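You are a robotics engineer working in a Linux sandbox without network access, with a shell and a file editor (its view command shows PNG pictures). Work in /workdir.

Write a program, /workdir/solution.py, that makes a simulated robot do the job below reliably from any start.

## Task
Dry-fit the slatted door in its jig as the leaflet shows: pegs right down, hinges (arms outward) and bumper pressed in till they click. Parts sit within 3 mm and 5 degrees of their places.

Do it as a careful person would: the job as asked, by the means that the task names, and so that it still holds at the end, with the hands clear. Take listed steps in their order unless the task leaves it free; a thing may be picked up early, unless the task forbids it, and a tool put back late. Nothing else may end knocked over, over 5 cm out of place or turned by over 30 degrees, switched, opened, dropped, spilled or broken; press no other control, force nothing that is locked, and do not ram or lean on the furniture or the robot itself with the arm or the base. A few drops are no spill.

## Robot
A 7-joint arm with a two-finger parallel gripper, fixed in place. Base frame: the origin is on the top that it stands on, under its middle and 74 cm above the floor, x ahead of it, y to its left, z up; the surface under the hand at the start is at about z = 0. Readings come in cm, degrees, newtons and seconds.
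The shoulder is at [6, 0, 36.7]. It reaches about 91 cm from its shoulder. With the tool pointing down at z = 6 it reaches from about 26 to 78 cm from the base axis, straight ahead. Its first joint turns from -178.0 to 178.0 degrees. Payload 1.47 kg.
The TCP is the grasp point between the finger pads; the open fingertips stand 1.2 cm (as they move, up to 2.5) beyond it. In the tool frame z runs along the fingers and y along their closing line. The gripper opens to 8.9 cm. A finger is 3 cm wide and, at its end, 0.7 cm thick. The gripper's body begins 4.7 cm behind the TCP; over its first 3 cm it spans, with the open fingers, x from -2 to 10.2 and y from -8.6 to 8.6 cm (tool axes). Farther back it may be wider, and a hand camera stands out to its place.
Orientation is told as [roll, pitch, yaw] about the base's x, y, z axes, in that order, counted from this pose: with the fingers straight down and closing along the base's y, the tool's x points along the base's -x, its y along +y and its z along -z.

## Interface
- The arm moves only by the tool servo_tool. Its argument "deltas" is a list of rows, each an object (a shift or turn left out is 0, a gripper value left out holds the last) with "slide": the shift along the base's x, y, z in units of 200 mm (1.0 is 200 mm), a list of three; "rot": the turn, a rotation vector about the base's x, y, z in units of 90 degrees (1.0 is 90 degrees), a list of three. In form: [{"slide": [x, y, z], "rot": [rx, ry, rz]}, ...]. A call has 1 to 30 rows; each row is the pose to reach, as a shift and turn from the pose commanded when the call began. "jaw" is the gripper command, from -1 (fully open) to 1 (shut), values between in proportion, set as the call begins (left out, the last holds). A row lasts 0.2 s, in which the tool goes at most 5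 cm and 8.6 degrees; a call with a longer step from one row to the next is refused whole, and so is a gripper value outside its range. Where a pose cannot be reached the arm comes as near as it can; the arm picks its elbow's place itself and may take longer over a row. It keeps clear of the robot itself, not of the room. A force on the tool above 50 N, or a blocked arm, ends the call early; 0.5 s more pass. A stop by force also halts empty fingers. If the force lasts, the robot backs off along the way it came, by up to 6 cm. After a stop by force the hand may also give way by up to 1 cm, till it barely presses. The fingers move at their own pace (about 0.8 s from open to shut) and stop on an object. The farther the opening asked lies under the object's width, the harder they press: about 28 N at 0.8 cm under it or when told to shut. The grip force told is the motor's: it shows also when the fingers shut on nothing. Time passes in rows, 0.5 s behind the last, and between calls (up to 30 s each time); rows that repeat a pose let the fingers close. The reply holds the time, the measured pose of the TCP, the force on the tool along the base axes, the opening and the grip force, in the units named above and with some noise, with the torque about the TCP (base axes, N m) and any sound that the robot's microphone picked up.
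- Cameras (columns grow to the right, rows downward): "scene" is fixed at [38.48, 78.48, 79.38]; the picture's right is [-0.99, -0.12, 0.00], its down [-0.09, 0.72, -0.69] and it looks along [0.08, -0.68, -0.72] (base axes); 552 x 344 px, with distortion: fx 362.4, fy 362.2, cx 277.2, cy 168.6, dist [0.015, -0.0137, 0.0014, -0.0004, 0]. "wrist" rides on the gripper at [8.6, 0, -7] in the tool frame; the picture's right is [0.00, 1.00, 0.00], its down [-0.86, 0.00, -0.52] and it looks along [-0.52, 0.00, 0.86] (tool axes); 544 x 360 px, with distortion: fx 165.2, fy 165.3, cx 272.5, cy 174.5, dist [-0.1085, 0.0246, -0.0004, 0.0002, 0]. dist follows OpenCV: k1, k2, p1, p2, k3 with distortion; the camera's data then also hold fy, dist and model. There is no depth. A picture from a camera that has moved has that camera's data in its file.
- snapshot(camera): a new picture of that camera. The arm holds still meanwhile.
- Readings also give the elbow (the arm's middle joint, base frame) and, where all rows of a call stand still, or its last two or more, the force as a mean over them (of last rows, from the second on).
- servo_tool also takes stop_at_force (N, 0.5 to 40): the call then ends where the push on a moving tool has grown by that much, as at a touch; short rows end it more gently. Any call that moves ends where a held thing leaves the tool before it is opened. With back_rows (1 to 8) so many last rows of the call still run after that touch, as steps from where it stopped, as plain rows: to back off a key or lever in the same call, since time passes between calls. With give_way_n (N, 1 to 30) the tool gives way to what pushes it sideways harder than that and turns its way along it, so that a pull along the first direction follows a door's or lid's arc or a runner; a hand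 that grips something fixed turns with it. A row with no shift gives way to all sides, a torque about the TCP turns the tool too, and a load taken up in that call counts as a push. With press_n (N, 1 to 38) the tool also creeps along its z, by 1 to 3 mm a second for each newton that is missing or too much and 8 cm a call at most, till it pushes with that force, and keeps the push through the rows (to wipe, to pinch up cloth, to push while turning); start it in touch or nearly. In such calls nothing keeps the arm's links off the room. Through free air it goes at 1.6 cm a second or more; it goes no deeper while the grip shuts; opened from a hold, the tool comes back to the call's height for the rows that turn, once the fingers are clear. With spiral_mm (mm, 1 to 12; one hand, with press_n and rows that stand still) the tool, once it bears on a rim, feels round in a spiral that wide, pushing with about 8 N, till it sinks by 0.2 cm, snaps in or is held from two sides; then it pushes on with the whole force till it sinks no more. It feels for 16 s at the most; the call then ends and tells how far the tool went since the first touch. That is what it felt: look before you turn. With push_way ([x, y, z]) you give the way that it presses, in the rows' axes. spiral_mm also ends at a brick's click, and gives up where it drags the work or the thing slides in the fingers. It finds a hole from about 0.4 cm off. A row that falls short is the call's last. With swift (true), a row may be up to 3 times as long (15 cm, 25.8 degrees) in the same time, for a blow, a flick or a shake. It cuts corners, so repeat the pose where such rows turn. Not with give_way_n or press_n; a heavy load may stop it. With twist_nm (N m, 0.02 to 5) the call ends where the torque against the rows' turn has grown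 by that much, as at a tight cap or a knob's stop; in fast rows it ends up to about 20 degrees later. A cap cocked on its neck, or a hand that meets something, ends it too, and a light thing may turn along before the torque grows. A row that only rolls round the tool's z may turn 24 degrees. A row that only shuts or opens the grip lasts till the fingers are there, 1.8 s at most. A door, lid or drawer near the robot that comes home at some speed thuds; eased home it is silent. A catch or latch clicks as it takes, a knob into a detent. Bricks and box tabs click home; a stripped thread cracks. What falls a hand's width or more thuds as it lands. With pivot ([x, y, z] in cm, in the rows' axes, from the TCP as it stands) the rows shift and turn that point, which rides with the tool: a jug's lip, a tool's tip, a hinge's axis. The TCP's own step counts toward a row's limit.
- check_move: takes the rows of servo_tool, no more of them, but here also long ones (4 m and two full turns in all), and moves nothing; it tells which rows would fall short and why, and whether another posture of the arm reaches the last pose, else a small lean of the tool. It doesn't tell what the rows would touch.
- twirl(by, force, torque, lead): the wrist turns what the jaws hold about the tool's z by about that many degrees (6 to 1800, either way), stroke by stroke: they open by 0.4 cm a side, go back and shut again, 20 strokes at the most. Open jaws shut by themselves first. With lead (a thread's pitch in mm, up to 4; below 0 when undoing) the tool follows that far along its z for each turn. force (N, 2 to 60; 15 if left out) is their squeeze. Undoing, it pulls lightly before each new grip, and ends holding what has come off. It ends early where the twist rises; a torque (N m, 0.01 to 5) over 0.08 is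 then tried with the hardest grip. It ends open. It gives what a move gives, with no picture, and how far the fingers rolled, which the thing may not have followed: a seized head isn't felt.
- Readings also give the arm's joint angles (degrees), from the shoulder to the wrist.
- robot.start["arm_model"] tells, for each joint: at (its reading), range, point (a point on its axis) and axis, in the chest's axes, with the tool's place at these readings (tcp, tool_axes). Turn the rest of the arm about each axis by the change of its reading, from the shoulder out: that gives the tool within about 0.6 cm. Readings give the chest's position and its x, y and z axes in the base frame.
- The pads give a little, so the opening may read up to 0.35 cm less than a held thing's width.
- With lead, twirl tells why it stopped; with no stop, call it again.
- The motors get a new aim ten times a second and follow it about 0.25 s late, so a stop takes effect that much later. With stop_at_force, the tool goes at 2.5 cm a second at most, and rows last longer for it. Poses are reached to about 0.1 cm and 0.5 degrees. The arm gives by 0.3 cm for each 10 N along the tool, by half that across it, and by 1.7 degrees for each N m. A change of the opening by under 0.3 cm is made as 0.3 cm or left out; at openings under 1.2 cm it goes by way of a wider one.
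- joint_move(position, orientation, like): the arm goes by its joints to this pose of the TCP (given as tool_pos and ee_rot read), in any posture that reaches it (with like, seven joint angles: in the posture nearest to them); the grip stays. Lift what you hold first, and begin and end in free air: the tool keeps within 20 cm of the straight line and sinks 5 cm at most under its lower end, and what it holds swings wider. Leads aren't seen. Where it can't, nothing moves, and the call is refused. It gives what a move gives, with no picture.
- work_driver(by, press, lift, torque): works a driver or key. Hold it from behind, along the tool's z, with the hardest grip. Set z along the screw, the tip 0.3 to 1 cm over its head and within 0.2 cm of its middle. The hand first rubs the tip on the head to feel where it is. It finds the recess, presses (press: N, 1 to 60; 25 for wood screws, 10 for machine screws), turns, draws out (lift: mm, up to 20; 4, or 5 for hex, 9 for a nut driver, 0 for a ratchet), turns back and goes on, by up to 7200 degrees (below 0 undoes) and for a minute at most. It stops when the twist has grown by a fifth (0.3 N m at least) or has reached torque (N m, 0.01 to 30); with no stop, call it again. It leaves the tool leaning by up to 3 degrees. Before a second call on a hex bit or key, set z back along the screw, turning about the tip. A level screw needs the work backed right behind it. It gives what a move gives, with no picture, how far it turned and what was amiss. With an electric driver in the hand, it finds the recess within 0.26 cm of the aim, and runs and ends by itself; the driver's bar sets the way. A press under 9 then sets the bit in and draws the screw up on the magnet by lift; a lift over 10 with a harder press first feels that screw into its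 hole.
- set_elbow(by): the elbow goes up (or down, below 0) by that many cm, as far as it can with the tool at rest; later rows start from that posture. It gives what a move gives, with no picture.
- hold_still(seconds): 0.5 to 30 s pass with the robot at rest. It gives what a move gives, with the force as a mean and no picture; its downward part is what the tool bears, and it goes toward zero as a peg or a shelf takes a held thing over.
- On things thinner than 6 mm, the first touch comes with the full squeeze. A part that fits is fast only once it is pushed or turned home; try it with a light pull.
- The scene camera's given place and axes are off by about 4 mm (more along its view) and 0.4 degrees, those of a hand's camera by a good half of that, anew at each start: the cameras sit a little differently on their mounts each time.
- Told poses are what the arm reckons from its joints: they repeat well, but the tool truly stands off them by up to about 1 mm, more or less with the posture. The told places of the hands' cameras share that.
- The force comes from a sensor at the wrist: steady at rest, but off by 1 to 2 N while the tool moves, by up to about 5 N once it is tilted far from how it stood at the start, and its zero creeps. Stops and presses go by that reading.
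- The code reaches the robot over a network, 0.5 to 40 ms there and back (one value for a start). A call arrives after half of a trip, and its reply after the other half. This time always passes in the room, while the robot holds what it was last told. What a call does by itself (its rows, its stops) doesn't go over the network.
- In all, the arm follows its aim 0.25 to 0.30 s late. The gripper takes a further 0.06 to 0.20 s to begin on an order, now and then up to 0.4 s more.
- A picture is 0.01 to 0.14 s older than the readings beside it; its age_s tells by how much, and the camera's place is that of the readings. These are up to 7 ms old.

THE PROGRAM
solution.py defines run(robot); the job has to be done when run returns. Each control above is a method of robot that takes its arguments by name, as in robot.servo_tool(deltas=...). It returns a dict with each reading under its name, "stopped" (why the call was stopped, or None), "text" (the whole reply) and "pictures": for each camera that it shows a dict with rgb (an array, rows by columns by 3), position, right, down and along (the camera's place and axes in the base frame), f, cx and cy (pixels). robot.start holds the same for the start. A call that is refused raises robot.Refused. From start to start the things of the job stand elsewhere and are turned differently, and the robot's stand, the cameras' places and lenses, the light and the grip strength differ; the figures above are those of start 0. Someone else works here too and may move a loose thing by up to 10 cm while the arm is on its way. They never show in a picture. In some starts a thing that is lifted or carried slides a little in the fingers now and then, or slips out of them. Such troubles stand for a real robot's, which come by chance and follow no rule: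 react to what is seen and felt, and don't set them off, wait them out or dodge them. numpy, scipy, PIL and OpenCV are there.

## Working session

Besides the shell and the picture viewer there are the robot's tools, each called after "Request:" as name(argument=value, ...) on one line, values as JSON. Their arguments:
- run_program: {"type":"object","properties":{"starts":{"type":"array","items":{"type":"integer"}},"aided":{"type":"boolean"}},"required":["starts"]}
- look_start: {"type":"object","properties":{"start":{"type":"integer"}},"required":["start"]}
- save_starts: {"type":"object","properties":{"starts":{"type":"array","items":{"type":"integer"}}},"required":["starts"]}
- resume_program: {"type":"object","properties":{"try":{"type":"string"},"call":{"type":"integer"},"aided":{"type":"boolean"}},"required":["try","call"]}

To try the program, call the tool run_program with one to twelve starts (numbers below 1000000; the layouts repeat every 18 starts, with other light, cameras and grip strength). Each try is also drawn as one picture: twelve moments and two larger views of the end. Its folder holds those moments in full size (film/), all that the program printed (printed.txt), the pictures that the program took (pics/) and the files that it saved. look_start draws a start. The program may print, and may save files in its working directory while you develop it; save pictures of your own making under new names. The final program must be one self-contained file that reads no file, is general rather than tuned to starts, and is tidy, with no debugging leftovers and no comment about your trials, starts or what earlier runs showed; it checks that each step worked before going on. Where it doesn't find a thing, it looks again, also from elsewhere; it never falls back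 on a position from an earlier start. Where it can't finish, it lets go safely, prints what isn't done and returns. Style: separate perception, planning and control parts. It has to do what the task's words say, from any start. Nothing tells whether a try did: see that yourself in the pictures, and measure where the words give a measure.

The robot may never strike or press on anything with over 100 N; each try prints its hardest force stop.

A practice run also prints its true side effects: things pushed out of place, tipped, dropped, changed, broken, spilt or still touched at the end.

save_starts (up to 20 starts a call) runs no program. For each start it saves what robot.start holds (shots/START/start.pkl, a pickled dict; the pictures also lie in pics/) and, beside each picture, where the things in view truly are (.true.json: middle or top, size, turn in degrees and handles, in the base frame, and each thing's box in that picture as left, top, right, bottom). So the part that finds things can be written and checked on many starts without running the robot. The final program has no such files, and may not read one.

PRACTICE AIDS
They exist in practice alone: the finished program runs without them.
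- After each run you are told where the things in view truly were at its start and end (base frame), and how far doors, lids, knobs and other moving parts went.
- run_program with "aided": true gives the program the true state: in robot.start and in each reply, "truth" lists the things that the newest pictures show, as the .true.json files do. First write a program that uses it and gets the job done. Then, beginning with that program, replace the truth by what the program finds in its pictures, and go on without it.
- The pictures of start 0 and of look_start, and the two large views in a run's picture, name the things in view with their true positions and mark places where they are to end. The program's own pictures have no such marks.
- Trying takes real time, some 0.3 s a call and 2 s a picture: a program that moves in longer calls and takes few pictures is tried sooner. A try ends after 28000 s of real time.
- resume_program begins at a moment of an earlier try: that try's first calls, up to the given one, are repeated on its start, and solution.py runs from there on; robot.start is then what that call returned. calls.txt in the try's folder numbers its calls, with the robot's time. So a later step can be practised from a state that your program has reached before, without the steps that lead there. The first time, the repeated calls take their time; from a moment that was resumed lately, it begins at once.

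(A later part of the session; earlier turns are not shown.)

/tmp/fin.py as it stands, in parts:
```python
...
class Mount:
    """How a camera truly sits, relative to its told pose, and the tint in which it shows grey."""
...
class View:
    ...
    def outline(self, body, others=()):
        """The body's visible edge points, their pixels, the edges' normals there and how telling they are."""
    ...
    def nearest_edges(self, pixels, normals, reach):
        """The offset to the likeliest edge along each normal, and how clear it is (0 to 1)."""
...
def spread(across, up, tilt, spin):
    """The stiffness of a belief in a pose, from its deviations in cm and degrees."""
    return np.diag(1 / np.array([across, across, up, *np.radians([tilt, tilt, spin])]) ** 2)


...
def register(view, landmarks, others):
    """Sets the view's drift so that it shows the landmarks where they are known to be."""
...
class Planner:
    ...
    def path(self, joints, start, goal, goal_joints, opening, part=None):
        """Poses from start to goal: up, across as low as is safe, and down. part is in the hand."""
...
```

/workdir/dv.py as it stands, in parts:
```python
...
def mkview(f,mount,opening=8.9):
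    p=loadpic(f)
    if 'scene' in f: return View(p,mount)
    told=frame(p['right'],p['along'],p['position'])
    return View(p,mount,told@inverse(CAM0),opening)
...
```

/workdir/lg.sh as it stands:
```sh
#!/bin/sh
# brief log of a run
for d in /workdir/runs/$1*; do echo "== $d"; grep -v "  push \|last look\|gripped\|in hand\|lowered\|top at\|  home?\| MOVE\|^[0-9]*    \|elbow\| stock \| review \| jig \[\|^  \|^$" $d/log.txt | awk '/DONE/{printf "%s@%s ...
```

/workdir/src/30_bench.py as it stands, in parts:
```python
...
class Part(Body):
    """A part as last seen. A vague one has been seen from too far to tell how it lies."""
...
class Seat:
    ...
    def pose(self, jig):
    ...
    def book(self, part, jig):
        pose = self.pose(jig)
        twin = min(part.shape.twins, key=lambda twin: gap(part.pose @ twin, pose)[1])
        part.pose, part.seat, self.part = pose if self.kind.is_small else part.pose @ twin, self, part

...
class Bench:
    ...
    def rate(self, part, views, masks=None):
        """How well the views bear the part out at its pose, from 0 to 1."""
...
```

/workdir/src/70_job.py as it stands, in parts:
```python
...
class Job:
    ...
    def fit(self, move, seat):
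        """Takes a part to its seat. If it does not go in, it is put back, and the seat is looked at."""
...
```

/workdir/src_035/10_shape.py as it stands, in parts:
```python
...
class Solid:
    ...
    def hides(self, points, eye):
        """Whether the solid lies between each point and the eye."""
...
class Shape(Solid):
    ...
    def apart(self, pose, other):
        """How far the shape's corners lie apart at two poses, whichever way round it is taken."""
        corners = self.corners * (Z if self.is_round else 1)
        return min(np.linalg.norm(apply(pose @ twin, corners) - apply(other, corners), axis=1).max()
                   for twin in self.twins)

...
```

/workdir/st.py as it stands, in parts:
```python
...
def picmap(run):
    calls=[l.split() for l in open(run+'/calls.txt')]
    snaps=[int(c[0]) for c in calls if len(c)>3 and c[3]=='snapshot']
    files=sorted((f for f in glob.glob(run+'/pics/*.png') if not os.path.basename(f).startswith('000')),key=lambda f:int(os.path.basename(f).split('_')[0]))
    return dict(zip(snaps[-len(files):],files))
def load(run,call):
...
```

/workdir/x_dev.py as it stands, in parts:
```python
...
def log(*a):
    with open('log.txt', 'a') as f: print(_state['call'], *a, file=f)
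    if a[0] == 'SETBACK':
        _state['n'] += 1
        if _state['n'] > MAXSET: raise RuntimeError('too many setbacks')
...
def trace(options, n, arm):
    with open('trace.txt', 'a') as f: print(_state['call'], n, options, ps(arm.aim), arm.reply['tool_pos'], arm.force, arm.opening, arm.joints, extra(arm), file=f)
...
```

View /workdir/runs/036_start129/film.png

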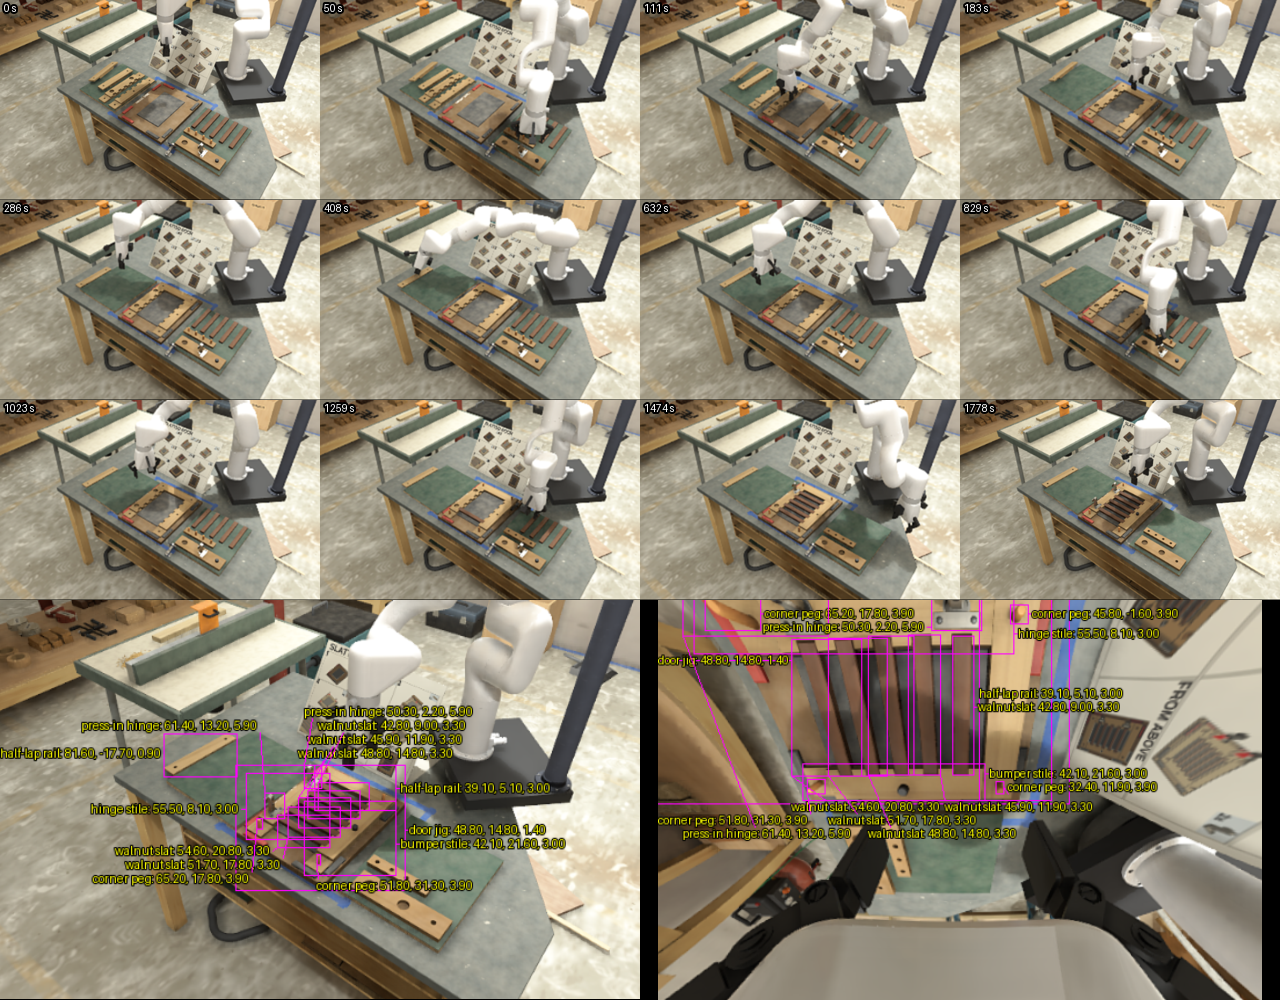

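```bash
cd /workdir; echo home scores; for k in "hinge stile" "bumper stile" rail slat; do echo "$k: $(cat runs/03[3-6]*/log.txt | grep "home? $k " | sed "s/.*home? $k //" | awk '{print $1}' | sort -n | awk '{a[NR]=$1} END{for(i=1;i<=8&&i<=NR;i++)printf "%s ",a[i]; print "... med",a[int(NR/2)],"n",NR}')"; done; echo; grep -h " door " runs/03[3-6]*/log.txt; echo; grep -c dragged runs/*/log.txt | grep -v ":0"; cat cov.py; cat src/40_kin.py
```

```text
home scores
hinge stile: 0.76 0.78 0.78 0.79 0.79 0.79 0.79 0.80 ... med 0.79 n 13
bumper stile: 0.76 0.77 0.77 0.79 0.80 0.80 0.80 0.80 ... med 0.80 n 13
rail: 0.52 0.73 0.77 0.78 0.79 0.79 0.80 0.80 ... med 0.81 n 24
slat: 0.53 0.55 0.58 0.59 0.59 0.59 0.59 0.59 ... med 0.64 n 68

923 door 1.61 1.61 1.37 1.89 1.64 1.37 1.17 1.81 0.79 0.91 0.80 0.89 1.13 1.15 1.19 2.52
2048 door 1.69 1.74 1.66 2.01 1.82 1.82 0.99 1.77 1.63 0.76 1.02 1.26 1.07 1.38 1.35 3.19
690 door 1.49 1.86 1.77 2.03 1.35 2.16 1.84 2.29 1.53 1.60 1.55 1.08 1.29 1.19 1.52 3.64
515 door 1.68 1.82 1.60 2.00 2.62 1.55 1.07 1.85 1.50 1.53 1.02 1.38 0.70 1.32 1.27 3.14
652 door 1.78 1.71 1.73 2.01 1.37 1.48 1.70 1.49 1.72 1.69 1.28 1.42 1.29 1.45 1.49 2.60
729 door 1.74 1.79 1.77 2.02 2.24 1.74 1.01 2.15 1.11 1.59 1.58 1.48 0.87 1.39 1.49 2.62
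978 door 1.94 1.97 1.96 0.75 2.23 1.88 1.14 2.45 1.24 1.09 1.50 1.59 1.07 1.50 1.56 3.14
651 door 1.84 1.82 1.66 2.08 2.06 1.73 1.31 2.16 1.69 1.07 1.35 1.17 1.42 1.38 1.38 2.92
617 door 1.83 1.78 1.69 2.08 2.32 1.95 1.27 2.00 1.15 1.11 1.31 0.82 1.18 1.48 1.38 3.30
690 door 1.80 1.78 1.82 2.04 1.79 1.89 1.32 1.87 1.16 1.35 1.03 0.91 0.96 1.47 1.38 3.29
670 door 1.92 1.85 1.66 2.07 2.42 1.65 1.41 1.96 1.29 1.48 1.43 1.33 1.17 1.49 1.50 3.05
521 door 1.72 1.64 1.24 1.99 1.99 1.56 0.87 1.96 1.86 0.95 1.23 0.83 0.80 1.39 1.28 2.88

runs/010_start0/log.txt:1
runs/018_start19/log.txt:1
runs/018_start20/log.txt:1
runs/022_start20/log.txt:1
runs/022_start34/log.txt:1
runs/026_start21/log.txt:1
runs/026_start22/log.txt:1
runs/027_start38/log.txt:1
runs/027_start40/log.txt:1
runs/028_start28/log.txt:1
runs/028_start30/log.txt:1
runs/028_start35/log.txt:1
runs/028_start63/log.txt:1
runs/028_start69/log.txt:1
runs/030_start114/log.txt:1
runs/030_start116/log.txt:1
runs/030_start124/log.txt:1
runs/035_start128/log.txt:1
runs/035_start130/log.txt:1
runs/035_start142/log.txt:1
runs/036_start129/log.txt:18
runs/036_start135/log.txt:1
runs/036_start136/log.txt:2
runs/036_start138/log.txt:2
runs/036_start141/log.txt:1
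runs/036_start143/log.txt:1
from st import *
def setup(run,call,start):
    b,V,F=load(run,call)
    st=pickle.load(open('shots/%d/start.pkl'%start,'rb'))
    return b,Planner(Kinematics(st),b)
def sample(b,kind,rng,region,rest=None,roll_on=0.6):
    while True:
        x,y=rng.uniform(*region[:2]),rng.uniform(*region[2:])
        r=rest if rest is not None else kind.rests[-1 if kind is PEGS else rng.integers(1,3)]
        local=shift(x,y)@turn(Z,rng.uniform(0,360))@r
        h=b.ground(np.array([[x,y]]))[0]
        p=Part(kind,b.jig.pose@raised(local,h))
        room=lambda: b.room(apply(p.pose,p.shape.cloud)+0.1*Z,[p]).min()
        if room()<0.02 or room()>0.2: continue
        if rest is None and rng.random()<roll_on and kind.shape.is_round:
            d=unit(np.cross(p.pose[:3,2],Z))*0.05
            for _ in range(120):
                old=p.pose; p.pose=shift(*d)@old
                if room()<0.02 or b.ground(apply(inverse(b.jig.pose),p.middle)[None,:2])[0]!=h or apply(inverse(b.jig.pose),p.middle)[1]<-20: p.pose=old; break
        return p
def trial(b,pl,p):
    b.parts.append(p); t=time.time()
    spots=pl.free_spots(p); m=pl.stand_up(p,spots); how='S'
    if not m: m=pl.lay_out(p,spots); how='L' if m else '-'
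    if not m and hasattr(pl,'rake'):
        if pl.rake(p): how='R'
    b.parts.remove(p)
    return how,m,time.time()-t
if __name__=='__main__':
    run,call,start,kn,n=sys.argv[1],int(sys.argv[2]),int(sys.argv[3]),sys.argv[4],int(sys.argv[5])
    b,pl=setup(run,call,start); kind={k.name:k for k in KINDS}[kn]
    b.parts=[p for p in b.parts if p.seat or p.kind is not kind]
    rng=np.random.default_rng(1)
    for name,region,rest in [('slat side',(15,44,-20,15),None),('door',(-13,14,-19,17),None)]+([('head',(15,44,-20,15),kind.rests[3])] if kind is BUMPERS else []):
        o='';T=0;bad=[]
        for i in range(n):
            p=sample(b,kind,rng,region,rest); how,m,t=trial(b,pl,p); o+=how; T+=t
            if how=='-': bad.append('(%.1f,%.1f,%.1f h%.0f)'%(*apply(inverse(b.jig.pose),p.middle),heading((inverse(b.jig.pose)@p.pose)[:3,2])))
        print(name,o,'%.1fs'%(T/n),' '.join(bad[:8]),flush=True)
# ======================================================================================
# Planning: what the arm can reach, and with how much room
# ======================================================================================

FINGERS_DOWN = turn(Y, 180)


def tool_pose(place, facing, pitch=0.0):
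    """The tool at a place, its camera looking toward a heading, its fingers swung that way by pitch."""
    return shift(*place) @ turn(Z, facing) @ turn(Y, -pitch) @ FINGERS_DOWN


def backed(tool, distance):
    return tool @ shift(z=-distance)


class Kinematics:
    """The arm's joints, from the model that the robot gives at the start."""

    def __init__(self, start):
        model = start["arm_model"]
        chest = frame(start["chest axes"][0], start["chest axes"][2], start["chest position"])
        self.zero, self.limits = np.array(model["at"]), np.array(model["range"])
        self.points = apply(chest, model["point"])
        self.axes = unit(np.array(model["axis"]) @ chest[:3, :3].T)
        self.tool = chest @ frame(model["tool_axes"][0], model["tool_axes"][2], model["tcp"])
        self.shoulder = self.points[1]

    def outward(self, point):
        """The level way from the shoulder to a point."""
        return (point - self.shoulder) * (1, 1, 0)

    def chain(self, joints):
        """The tool's pose, and each joint's place and axis."""
        rotation, offset = np.eye(3), np.zeros(3)
        points, axes = np.zeros((7, 3)), np.zeros((7, 3))
        for k, angle in enumerate(np.radians(joints - self.zero)):
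            points[k], axes[k] = rotation @ self.points[k] + offset, rotation @ self.axes[k]
            rotation = rotation @ cv2.Rodrigues(self.axes[k] * angle)[0]
            offset = points[k] - rotation @ self.points[k]
        pose = shift(*offset)
        pose[:3, :3] = rotation
        return pose @ self.tool, points, axes

    def solve(self, pose, seed):
        """The joints near the seed that reach the pose with the elbow's swing held, or None."""
        joints = np.array(seed, float)
        for _ in range(60):
            tool, points, axes = self.chain(joints)
            error = np.r_[pose[:3, 3] - tool[:3, 3], 20 * cv2.Rodrigues(pose[:3, :3] @ tool[:3, :3].T)[0].ravel()]
            if np.abs(error).max() < 0.02:
                return joints
            rates = np.r_[np.cross(axes, tool[:3, 3] - points).T, 20 * axes.T]
            rates[:, 2] = 0
            step = np.degrees(rates.T @ np.linalg.solve(rates @ rates.T + 0.3 * np.eye(6), error))
            joints += step / max(1, np.abs(step).max() / 20)
            joints[3] = max(joints[3], 24)
        return None

    def slack(self, joints):
        """By how many degrees the joints stay inside their ranges."""
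        margins = np.minimum(joints - self.limits[:, 0], self.limits[:, 1] - joints)
        return min((margins - (0, 0, 0, 0, 10, 0, 10)).min() - 2, joints[3] - 32)

    def _to_wrist(self, pose):
        return pose[:3, 3] - 24.7 * pose[:3, 2] - self.shoulder

    def spans(self, pose):
        """Whether the arm is long enough for the pose."""
        return np.linalg.norm(self._to_wrist(pose)) < 72.6

    def posture(self, pose):
        """The joints that reach the pose with the elbow up and the wrist twisted least, or None."""
        if not self.spans(pose):
            return None
        bearing = heading(self._to_wrist(pose))
        spin = wrap(bearing - heading(pose[:3, 1]) - 90)
        for wrist in (0, 70, -70):
            joints = self.solve(pose, (bearing, 25, 0, 115, wrist, 40, spin - wrist))
            if joints is not None:
                joints[4:] = wrap(joints[4:])
                if self.slack(joints) > 0 and abs(joints[4]) < 135:
                    return joints
        return None

    def route(self, joints, start, goal, goal_joints):
        """Tool poses along the straight line from start to goal, turning as the joints best allow."""
        count = int(max(np.abs(goal_joints - joints).max() / 5, gap(start, goal)[0] / 2.5, 1))
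        shares = np.arange(1, count + 1) / count
        rough = [self.chain(joints + share * (goal_joints - joints))[0] for share in np.r_[0, shares]]
        swept = sum(np.degrees(difference(b, a)[5]) for a, b in zip(rough, rough[1:]))
        whole = goal[:3, :3] @ start[:3, :3].T
        spin = np.degrees(np.arctan2(whole[1, 0] - whole[0, 1], whole[0, 0] + whole[1, 1]))
        spin += 360 * np.round((swept - spin) / 360)
        rest = difference(turn(Z, -spin) @ goal, start)[3:]
        nearest = min(26, *(np.linalg.norm(self.outward(end[:3, 3])) for end in (start, goal)))
        poses = []
        for share in shares:
            pose = turn(Z, share * spin) @ twist(np.r_[0, 0, 0, share * rest]) @ start
            pose[:3, 3] = start[:3, 3] + share * (goal[:3, 3] - start[:3, 3])
            out = self.outward(pose[:3, 3])
            pose[:3, 3] += unit(out) * max(0, nearest - np.linalg.norm(out))
            poses.append(pose)
        return poses
```

```bash
cd /workdir; for s in 135 136 138 141 143; do ./lg.sh 036_start$s 40 | sed 's/insp //g' | cut -c1-260 | grep -v "jig seen\|jig in scene"; done; grep -h " jig \[" runs/036*/log.txt | cut -c1-200
```

```text
== /workdir/runs/036_start135
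47 SETBACK the hinge stile is not as it was seen
[54 hinge stile 0.81(-29.3,-3.2,2.2] 0@71 1@88 (sp -0.14) 2@108 
123 dragged [68.56 -22.66 5.64 | -179.8 -25.6 -19.7] [82.01 -27.57 5.64 | -179.6 -24.9 -19.9] [ 3.  -0.3  5. ]
[131 rail 0.85(-30.7,7.6,2.1 T0)] 3@148 4@173 (sp 0.01) 5@197 6@234 (sp -0.03) 7@260 (sp 0.04) 8@288 9@316 (sp 0.65) 
332   slid? 0.19 0.70 [-0.04 0.01 0.37 | 0.0 -5.3 -0.1]
10@339 
360   slid? 0.50 0.67 [0.29 0.01 0.37 | 0.0 -5.3 0.0]
(sp -0.41) 11@369 [404 slat 0.62(39.9,7.3,1.7 T0)] (sp -0.06) 12@424 [443 hinge 0.56(33.3,-17.7,1.4 T88)] 
443 TURN hinge 2.90 [36.67 -18.07 3.51 | -178.1 -32.9 172.3] [35.53 6.85 7.52 | -179.7 54.9 135.2]
[473 hinge 0.62(36.7,5.6,4.1 T1)] 13@518 [548 hinge 0.50(20.3,-17.6,2.0 T77)] 
548 TURN hinge 2.54 [16.74 -16.78 4.08 | -155.2 -38.8 -30.5] [27.21 9.80 8.16 | -179.9 35.2 45.1]
563   slid? 0.26 0.65 [-0.02 0.01 0.38 | -0.0 5.9 0.0]
[580 hinge 0.56(26.7,9.3,4.2 T1)] 14@615 15@641 
651 door 1.84 1.82 1.66 2.08 2.06 1.73 1.31 2.16 1.69 1.07 1.35 1.17 1.42 1.38 1.38 2.92

== /workdir/runs/036_start136
50 SETBACK the hinge stile is not as it was seen
[57 hinge stile 0.83(-29.9,3.2,2.1] 
62 dragged [64.47 -14.71 5.42 | 179.9 -0.5 -13.9] [67.83 -15.61 5.41 | 179.8 0.0 -14.0] [ 2.7 -0.2  5.6] None
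[70 hinge stile 0.76(-27.4,4.4,2.1] (sp -0.13) 0@93 (sp -0.00) 1@124 (sp -0.03) 2@151 
166 dragged [69.18 -22.29 5.71 | 180.0 -15.3 -19.3] [78.96 -25.65 5.72 | 180.0 -14.8 -19.3] [ 1.7 -1.4  5.1] N
[174 rail 0.87(-36.8,1.9,2.0 T0)] 3@192 4@216 (sp -0.25) 5@241 (sp 1.59) 
269   slid? 0.52 0.65 [-0.61 0.01 0.36 | -0.0 6.1 0.0]
(sp 0.35) 6@286 7@321 (sp 0.03) 8@339 (sp 0.02) 9@369 (sp 0.03) 10@399 (sp -0.03) 11@429 12@458 13@491 [519 hinge 0.53(20.8,-17.6,2.0 T79)] 
519 TURN hinge 2.41 [17.59 -18.43 3.74 | -144.2 -26.8 -21.7] [25.64 9.87 7.68 | 179.9 45.0 134.9]
531 no swing [ 25.46662417 -36.97713158   0.         176.71305884  70.58408266  42.60921681  59.54277756] None
532 no swing [ 25.46669589 -36.97732278   0.         176.71326862  70.58414846  42.60898868  59.54280242] None
[554 hinge 0.58(26.3,9.3,4.1 T1)] 14@582 15@607 
617 door 1.83 1.78 1.69 2.08 2.32 1.95 1.27 2.00 1.15 1.11 1.31 0.82 1.18 1.48 1.38 3.30

== /workdir/runs/036_start138
(sp -0.03) 0@64 
82 SETBACK the bumper stile is not as it was seen
[89 bumper stile 0.77(-30.5,-0.3,2.1] 
95 dragged [33.51 -55.40 5.55 | 180.0 -0.4 -63.6] [35.55 -59.60 5.57 | 180.0 0.0 -63.6] [ 1.4 -2.9  5.7] None
[103 bumper stile 0.81(-26.5,0.5,2.1] (sp -0.06) 1@123 
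138 SETBACK the rail is not as it was seen
[145 rail 0.89(-37.9,2.6,2.1 T0)] (sp 0.14) 2@166 
181 dragged [25.08 -64.34 5.86 | 179.8 -15.3 -73.6] [28.01 -74.25 5.87 | 179.9 -14.8 -73.6] [ 1.3 -2.1  5.1] N
[189 rail 0.84(-35.0,5.3,2.1 T1)] 3@209 4@235 5@258 (sp 0.06) 6@286 7@320 8@337 9@355 (sp -0.07) 10@374 11@403 12@423 13@457 [487 hinge 0.48(20.4,-17.4,2.1 T78)] 
487 TURN hinge 2.30 [16.65 -17.61 3.78 | -143.2 -35.2 -35.6] [24.14 5.43 8.17 | -179.9 35.0 0.0]
[518 hinge 0.54(23.1,5.4,4.2 T1)] 
529   slid? 0.18 0.27 [0.01 0.00 0.39 | 0.0 -12.1 0.0]
535   slid? 0.19 0.26 [0.04 -0.01 0.40 | -0.0 -12.2 0.0]
540   slid? 0.12 0.29 [0.07 0.03 0.41 | 0.0 -12.5 -0.0]
543   slid? 0.14 0.21 [0.04 -0.00 0.40 | -0.0 -12.1 0.0]
561 SETBACK the hinge is not as it was seen
[574 hinge 0.56(20.4,6.9,2.7 T88)] 
574 TURN hinge 2.58 [18.92 4.94 4.32 | -179.8 22.7 -126.8] [-23.86 -0.86 6.75 | 179.8 -65.0 -179.9]
585 no swing [ -52.09694507   22.64132533    0.          122.15283356 -121.46515749   40.7425516   147.1480489
586 no swing [ -52.09676307   22.64107075    0.          122.15449659 -121.46719096   40.74355725  147.1507270
587 no swing [-39.62658871  -2.01638798   0.         120.42717989   0.002451    61.59198186   0.00869282] None
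[609 hinge 0.58(-25.6,-1.0,4.2 T1)] (sp 0.45) 14@642 15@680 
690 door 1.80 1.78 1.82 2.04 1.79 1.89 1.32 1.87 1.16 1.35 1.03 0.91 0.96 1.47 1.38 3.29

== /workdir/runs/036_start141
0@60 1@78 (sp 0.07) 2@96 
111 dragged [68.75 -23.48 5.77 | 179.7 -15.5 -20.4] [78.24 -26.99 5.76 | 179.8 -15.1 -20.3] [ 2.2 -1.7  4.4] N
[119 rail 0.84(-36.0,5.5,2.1 T0)] 
127 SETBACK the rail slipped out
[137 rail 0.85(-29.8,2.8,2.1 T1)] 
145 SETBACK the rail slipped out
[155 rail 0.84(-29.4,2.6,2.0 T0)] 3@172 (sp 1.60) 
189   slid? 0.29 0.46 [0.05 0.00 0.06 | 0.0 -12.1 0.0]
(sp -0.12) 4@202 (sp 1.43) 
230   slid? 0.21 0.49 [-0.59 0.00 0.02 | 0.0 5.9 0.0]
(sp -0.11) 5@243 6@282 7@307 8@324 9@342 
350 SETBACK the slat slipped out
[360 slat 0.62(28.9,3.9,2.3 T5)] 10@378 11@396 (sp 0.01) 12@417 [437 hinge 0.53(21.1,-17.9,1.6 T88)] 
437 TURN hinge 4.49 [18.22 -18.37 3.89 | 166.0 22.2 171.2] [-25.10 0.71 7.12 | 179.9 -65.0 -105.0]
447 no swing [ -22.03623601   25.22429693    0.          118.75965408  105.83012483   47.96035823 -141.3851892
448 no swing [ -22.03647804   25.21789817    0.          118.76828079  105.83140446   47.95721367 -141.3868497
453   slid? 0.34 0.56 [-0.24 -0.00 0.33 | 0.0 -5.6 0.0]
[471 hinge 0.61(-25.5,-1.3,4.3 T1)] 
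480 SETBACK the hinge slipped out
[493 hinge 0.60(-25.5,-1.4,4.2 T1)] 13@538 [568 hinge 0.52(31.9,-17.7,2.1 T79)] 
568 TURN hinge 2.24 [28.67 -18.17 3.85 | -150.0 -29.3 -22.5] [37.94 6.22 7.68 | -179.9 45.0 45.0]
[600 hinge 0.59(36.8,5.2,4.2 T1)] 14@632 15@660 
670 door 1.92 1.85 1.66 2.07 2.42 1.65 1.41 1.96 1.29 1.48 1.43 1.33 1.17 1.49 1.50 3.05

== /workdir/runs/036_start143
(sp 0.03) 0@62 1@92 (sp -0.02) 2@113 
128 dragged [69.79 -20.99 5.72 | -179.9 -15.6 -18.5] [79.06 -24.09 5.72 | 180.0 -15.0 -18.4] [ 3.  -1.4  5.5] 
[136 rail 0.80(-34.7,5.8,2.0 T0)] 3@153 (sp 0.98) 4@180 5@214 6@242 7@267 8@284 9@301 
312   slid? 0.52 0.69 [0.29 0.02 0.38 | 0.0 -5.7 0.1]
10@319 11@337 
341 SETBACK the slat is not as it was seen
[348 slat 0.73(39.2,-0.2,1.7 T7)] 12@366 (sp 0.13) 13@399 [418 hinge 0.55(35.0,-18.1,2.0 T78)] 
418 TURN hinge 2.49 [31.88 -18.15 4.13 | -164.6 -32.1 -3.9] [37.41 6.22 7.69 | 179.9 45.0 74.9]
[451 hinge 0.54(37.3,5.9,4.3 T1)] 14@487 15@511 
521 door 1.72 1.64 1.24 1.99 1.99 1.56 0.87 1.96 1.86 0.95 1.23 0.83 0.80 1.39 1.28 2.88

44 jig [48.76 14.83 0.03 | 0.1 0.0 135.0] mount [0.36 0.34 0.07 | -0.1 0.2 0.1] ['[30.00 -0.01 -0.06 | -0.1 0.1 -0.0]', '[-32.37 1.04 -0.03 | -0.0 -0.0 -1.5]']
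43 jig [55.69 7.73 -0.01 | 0.1 -0.2 135.0] mount [-0.05 0.14 -0.21 | 0.0 0.3 -0.4] ['[29.92 0.04 -0.07 | 0.1 0.3 -0.1]', '[-31.52 -0.47 -0.02 | -0.0 0.0 0.0]']
45 jig [48.82 7.76 0.01 | -0.0 0.0 135.1] mount [-0.02 0.04 -0.12 | -0.1 0.0 -0.1] ['[30.04 -0.04 -0.01 | -0.0 0.0 -0.1]', '[-29.17 -0.52 -0.02 | 0.0 0.0 0.2]']
45 jig [35.18 -29.12 0.02 | -0.1 0.0 90.0] mount [-0.00 0.08 -0.27 | -0.1 -0.1 0.1] ['[30.09 0.04 -0.02 | -0.0 -0.1 -0.0]', '[-32.42 0.72 -0.01 | 0.0 0.0 1.8]']
43 jig [48.81 7.72 -0.00 | -0.1 -0.0 135.0] mount [0.06 0.14 0.41 | -0.0 0.0 0.1] ['[30.01 -0.07 -0.00 | -0.0 0.1 -0.1]', '[-32.75 0.04 -0.01 | 0.0 -0.0 2.2]']
44 jig [52.34 11.29 0.01 | 0.0 0.0 135.1] mount [0.10 -0.01 -0.14 | -0.1 -0.0 -0.0] ['[30.08 -0.43 -0.00 | -0.0 -0.0 -0.0]', '[-31.46 -0.49 -0.03 | 0.0 -0.0 -0.1]']
```

```bash
cd /workdir; cat dv.py; sed -n 1,156p src/10_shape.py | grep -n "def \|class \|self\.[a-z]* =" ; cat > t75.py <<'E'
from st import *
def through(part,views,others):
    total,count=0,5
    for view in views:
        own=view.outline(part)[1]
        if len(own)<3: continue
        for body in others:
            if not hasattr(body.shape,'edges'): continue
            points,pixels,normals,telling=view.outline(body,others)
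            if not len(points): continue
            hid=part.hides(points,view.eye)&(telling>0)&(cKDTree(own).query(pixels)[0]>4)
            if hid.sum()>2:
                off,clear=view.nearest_edges(pixels[hid],normals[hid],2)
                total+=(clear*np.exp(-(off/1.3)**2)).sum(); count+=hid.sum()
    return total/count,count
for run in sys.argv[1:]:
    print(run)
    for f in sorted(glob.glob('/workdir/runs/%s/s*_check.jpg'%run)):
        call=int(os.path.basename(f)[1:5])
        try: b,V,F=load(run,call)
        except Exception as e: continue
        p=F[0]
        if p.kind.is_small: continue
        o=[x for x in b.bodies if x is not p]
        s='%d %s real %.2f thr %.2f n%d |'%(call,p.kind.name,b.rate(p,V),*through(p,V,o))
        k=min(range(16),key=lambda k:p.shape.apart(p.pose,b.seats[k].pose(b.jig)) if b.seats[k].kind is p.kind else 99)
        b.seats[k].book(p,b.jig) if not p.seat else None
        for j,seat in enumerate(b.seats):
            if seat.is_open and not seat.kind.is_small and j<=k+1:
                q=Part(seat.kind,seat.pose(b.jig)); fit(q,V,spread(.3,.15,1.5,2),(4,3,2),b.bodies)
                s+=' ph%d %.2f thr %.2f n%d'%(j,b.rate(q,V),*through(q,V,b.bodies))
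        print(s)
E
python3 t75.py 036_start129 036_start143 035_start133
```

```text
import glob,json,os,pickle,time,sys
import dl
from dl import save,loadpic
_src=''.join(open(f).read() for f in sorted(glob.glob('/workdir/src/*.py')))
exec(compile(_src,'src','exec'))
_s,_c=np.sin(np.radians(31.1)),np.cos(np.radians(31.1))
CAM0=frame((0,1,0),(-_s,0,_c),(8.6,0,-7))
def mkview(f,mount,opening=8.9):
    p=loadpic(f)
    if 'scene' in f: return View(p,mount)
    told=frame(p['right'],p['along'],p['position'])
    return View(p,mount,told@inverse(CAM0),opening)
def flat(x,y,z,yaw): return shift(x,y,z)@turn(Z,yaw)
def draw(view,bodies,others=(),s=3,box=None,flip=True,gam=0.8,cols=None):
    im=cv2.resize((255*(view.rgb/255.)**gam).astype(np.uint8),None,fx=s,fy=s,interpolation=cv2.INTER_CUBIC)
    for k,b in enumerate(bodies):
        _,px,_n,_t=view.outline(b,list(bodies)+list(others))
        for u in ((px+.5)*s-.5).round().astype(int): im[u[1]:u[1]+2,u[0]:u[0]+2]=(cols[k] if cols else (0,255,0))
    if box is not None:
        c=view.pixels(np.array(box[0]))*s; h=int(box[1]*s)
        im=cv2.getRectSubPix(im,(2*h,2*h),tuple(np.clip(c,0,np.array(im.shape[1::-1])).round()))
    return im[::-1,::-1] if flip else im
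def tile(ims,n):
    ims=list(ims)
    while len(ims)%n: ims.append(ims[0]*0)
    return np.vstack([np.hstack(ims[i:i+n]) for i in range(0,len(ims),n)])
def ps(p): return '[%.2f %.2f %.2f | %.2f %.2f %.2f]'%(*p[:3,3],*Rotation.from_matrix(p[:3,:3]).as_euler('xyz',degrees=True))
def offs(items,sym=(1,),nmin=25):
    G={}
    for b,Vs,B in items:
      for v in Vs:
        pr=measure_edges(v,b,B,3)
        if pr is None: continue
        e,J,_=edge_errors(v,b,pr); J=J[:,:3]@b.pose[:3,:3]
        d,idx=cKDTree(b.shape.points).query(pr[0])
        for dd,i,ee,j,w in zip(d,idx,e,J,pr[3]):
            a=b.shape.along[i]; p=b.shape.points[i]
            if w<0.3 or dd>1e-6 or np.abs(a).max()<0.9999 or abs(b.shape.out[i]).max()>0.99: continue
            ax=np.abs(a).argmax(); o=[k for k in range(3) if k!=ax]
            sg=np.array([np.sign(p[k]) if k in sym else 1 for k in o])
            G.setdefault(('xyz'[ax],)+tuple(np.round(p[o]*sg,2)),[]).append(np.r_[j[o]*sg,ee])
    for k in sorted(G):
        A=np.array(G[k])
        if len(A)<nmin: continue
        w=np.ones(len(A))
        for _ in range(8):
            x=np.linalg.solve((A[:,:2].T*w)@A[:,:2]+np.eye(2)*50,(A[:,:2].T*w)@A[:,2]); r=A[:,2]-A[:,:2]@x; w=1/(1+(r/.7)**2)
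        print('  %s(%.2f,%.2f)->(%.2f,%.2f) n%d'%(k[0],*k[1:],*(np.array(k[1:])+x),len(A)),end='')
    print()
def log(*a): print(*a)
5:def patch(x0, x1, y0, y1, z, step=1.0):
11:def box_points(box, step):
18:class Solid:
22:    def __init__(self, boxes=(), rounds=(), bores=()):
23:        self.boxes = np.sort(np.array(boxes, float).reshape(-1, 3, 2), axis=2)
24:        self.rounds, self.bores = (np.array(each, float).reshape(-1, 5) for each in (rounds, bores))
26:        self.low, self.high = np.min(bounds, axis=(0, 2)), np.max(bounds, axis=(0, 2))
27:        self.corners = np.array(list(itertools.product(*zip(self.low, self.high))))
28:        self.middle, self.radius = (self.low + self.high) / 2, np.linalg.norm(self.high - self.low) / 2
30:    def distance(self, points):
32:        def nearest(over):
36:        def over_rounds(x, y, radius, low, high):
44:    def skin(self, step):
53:    def hides(self, points, eye):
78:class Shape(Solid):
83:    def __init__(self, boxes=(), rounds=(), bores=(), circles=(), paint=(), twins=(), step=0.3, floor=-np.inf):
85:        self.step, self.paint, self.twins = step, paint, [np.eye(4), *twins]
100:        self.points, self.along, self.out = points[keep], along[keep], out[keep]
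101:        self.telling = np.where(keep < plain, 1.0, 12 * step) * (self.points[:, 2] > floor)
102:        self.cloud = self.skin(3 * step)
104:    def _ring(self, middle, normal, radius):
111:    def _box_edges(self, box):
126:    def _creases(self, points, along, first, second):
133:    def apart(self, pose, other):
139:    def edges(self, eye):
036_start129Traceback (most recent call last):
  File "/workdir/t75.py", line 22, in <module>
    p=F[0]
      ~^^^
IndexError: list index out of range
```

```bash
cd /workdir; python3 - <<'E'
s=open('t75.py').read()
i=s.index('for run in sys.argv')
s=s[:i]+'''
def checkview(run,call):
    b,_,_=load(run,call); d=glob.glob('/workdir/runs/%s*'%run)[0]; pm=picmap(d)
    s=pickle.load(open(d+'/s%04d.pkl'%call,'rb')); m=Mount(); m.pose,m.grey=s['mount'],s['grey']
    off=sum(1 for l in open(d+'/log.txt') if 'no swing' in l and int(l.split()[0])<=call)
    c=call if call in pm else call-off
    op=[float(l.split('] ')[-2].split()[0]) for l in open(d+'/trace.txt') if int(l.split()[0])<=call][-1] if 0 else None
    return b,pm[c],m
if __name__=='__main__':
  for run in sys.argv[1:]:
    print(run)
    for l in open('/workdir/runs/%s/log.txt'%run):
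        if ' DONE ' not in l: continue
        call,k=int(l.split()[0]),int(l.split()[2])
        if 3<k<8 or k>12: continue
        b,f,m=checkview(run,call); p=b.seats[k].part
        v=mkview(f,m,3.1 if k>7 else 5.8 if k>1 else 6.3); register(v,b.landmarks,b.bodies); V=[v]
        o=[x for x in b.bodies if x is not p]
        s='%d seat%d real %.2f thr %.2f n%d |'%(call,k,b.rate(p,V),*through(p,V,o))
        for j,seat in enumerate(b.seats):
            if seat.is_open and not seat.kind.is_small and j<=k+1:
                q=Part(seat.kind,seat.pose(b.jig)); fit(q,V,spread(.3,.15,1.5,2),(4,3,2),b.bodies)
                s+=' ph%d %.2f thr %.2f n%d'%(j,b.rate(q,V),*through(q,V,b.bodies))
        print(s)
'''
open('t75.py','w').write(s)
E
python3 t75.py 036_start129 036_start143 035_start133
```

```text
036_start129
62 seat0 real 0.84 thr 0.04 n17 | ph1 0.00 thr 0.64 n70
80 seat1 real 0.84 thr 0.04 n18 | ph2 0.29 thr 0.54 n27
97 seat2 real 0.84 thr 0.01 n63 | ph3 0.24 thr 0.69 n65
575 seat3 real 0.48 thr 0.86 n52 |
691 seat8 real 0.62 thr 0.08 n29 | ph9 0.07 thr 0.33 n20
709 seat9 real 0.68 thr 0.09 n29 | ph10 0.06 thr 0.44 n19
728 seat10 real 0.64 thr 0.01 n28 | ph11 0.06 thr 0.47 n21
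746 seat11 real 0.61 thr 0.09 n29 | ph12 0.06 thr 0.49 n19
764 seat12 real 0.69 thr 0.02 n29 |
036_start143
62 seat0 real 0.79 thr 0.01 n12 | ph1 0.00 thr 0.64 n70
92 seat1 real 0.80 thr 0.03 n11 | ph2 0.19 thr 0.74 n33
113 seat2 real 0.77 thr 0.01 n46 | ph3 0.12 thr 0.74 n81
153 seat3 real 0.83 thr 0.02 n61 |
284 seat8 real 0.68 thr 0.03 n22 | ph9 0.04 thr 0.43 n17
301 seat9 real 0.57 thr 0.08 n29 | ph10 0.00 thr 0.49 n17
319 seat10 real 0.61 thr 0.04 n29 | ph11 0.06 thr 0.34 n16
337 seat11 real 0.56 thr 0.02 n27 | ph12 0.07 thr 0.44 n21
366 seat12 real 0.59 thr 0.09 n29 |
035_start133
61 seat0 real 0.78 thr 0.03 n12 | ph1 0.00 thr 0.66 n75
79 seat1 real 0.81 thr 0.01 n11 | ph2 0.17 thr 0.76 n28
96 seat2 real 0.77 thr 0.03 n62 | ph3 0.09 thr 0.64 n82
114 seat3 real 0.77 thr 0.05 n50 |
252 seat8 real 0.68 thr 0.06 n29 | ph9 0.05 thr 0.36 n21
269 seat9 real 0.67 thr 0.04 n29 | ph10 0.04 thr 0.35 n19
287 seat10 real 0.58 thr 0.12 n28 | ph11 0.06 thr 0.57 n21
316 seat11 real 0.62 thr 0.07 n29 | ph12 0.06 thr 0.42 n21
335 seat12 real 0.59 thr 0.17 n25 |
```

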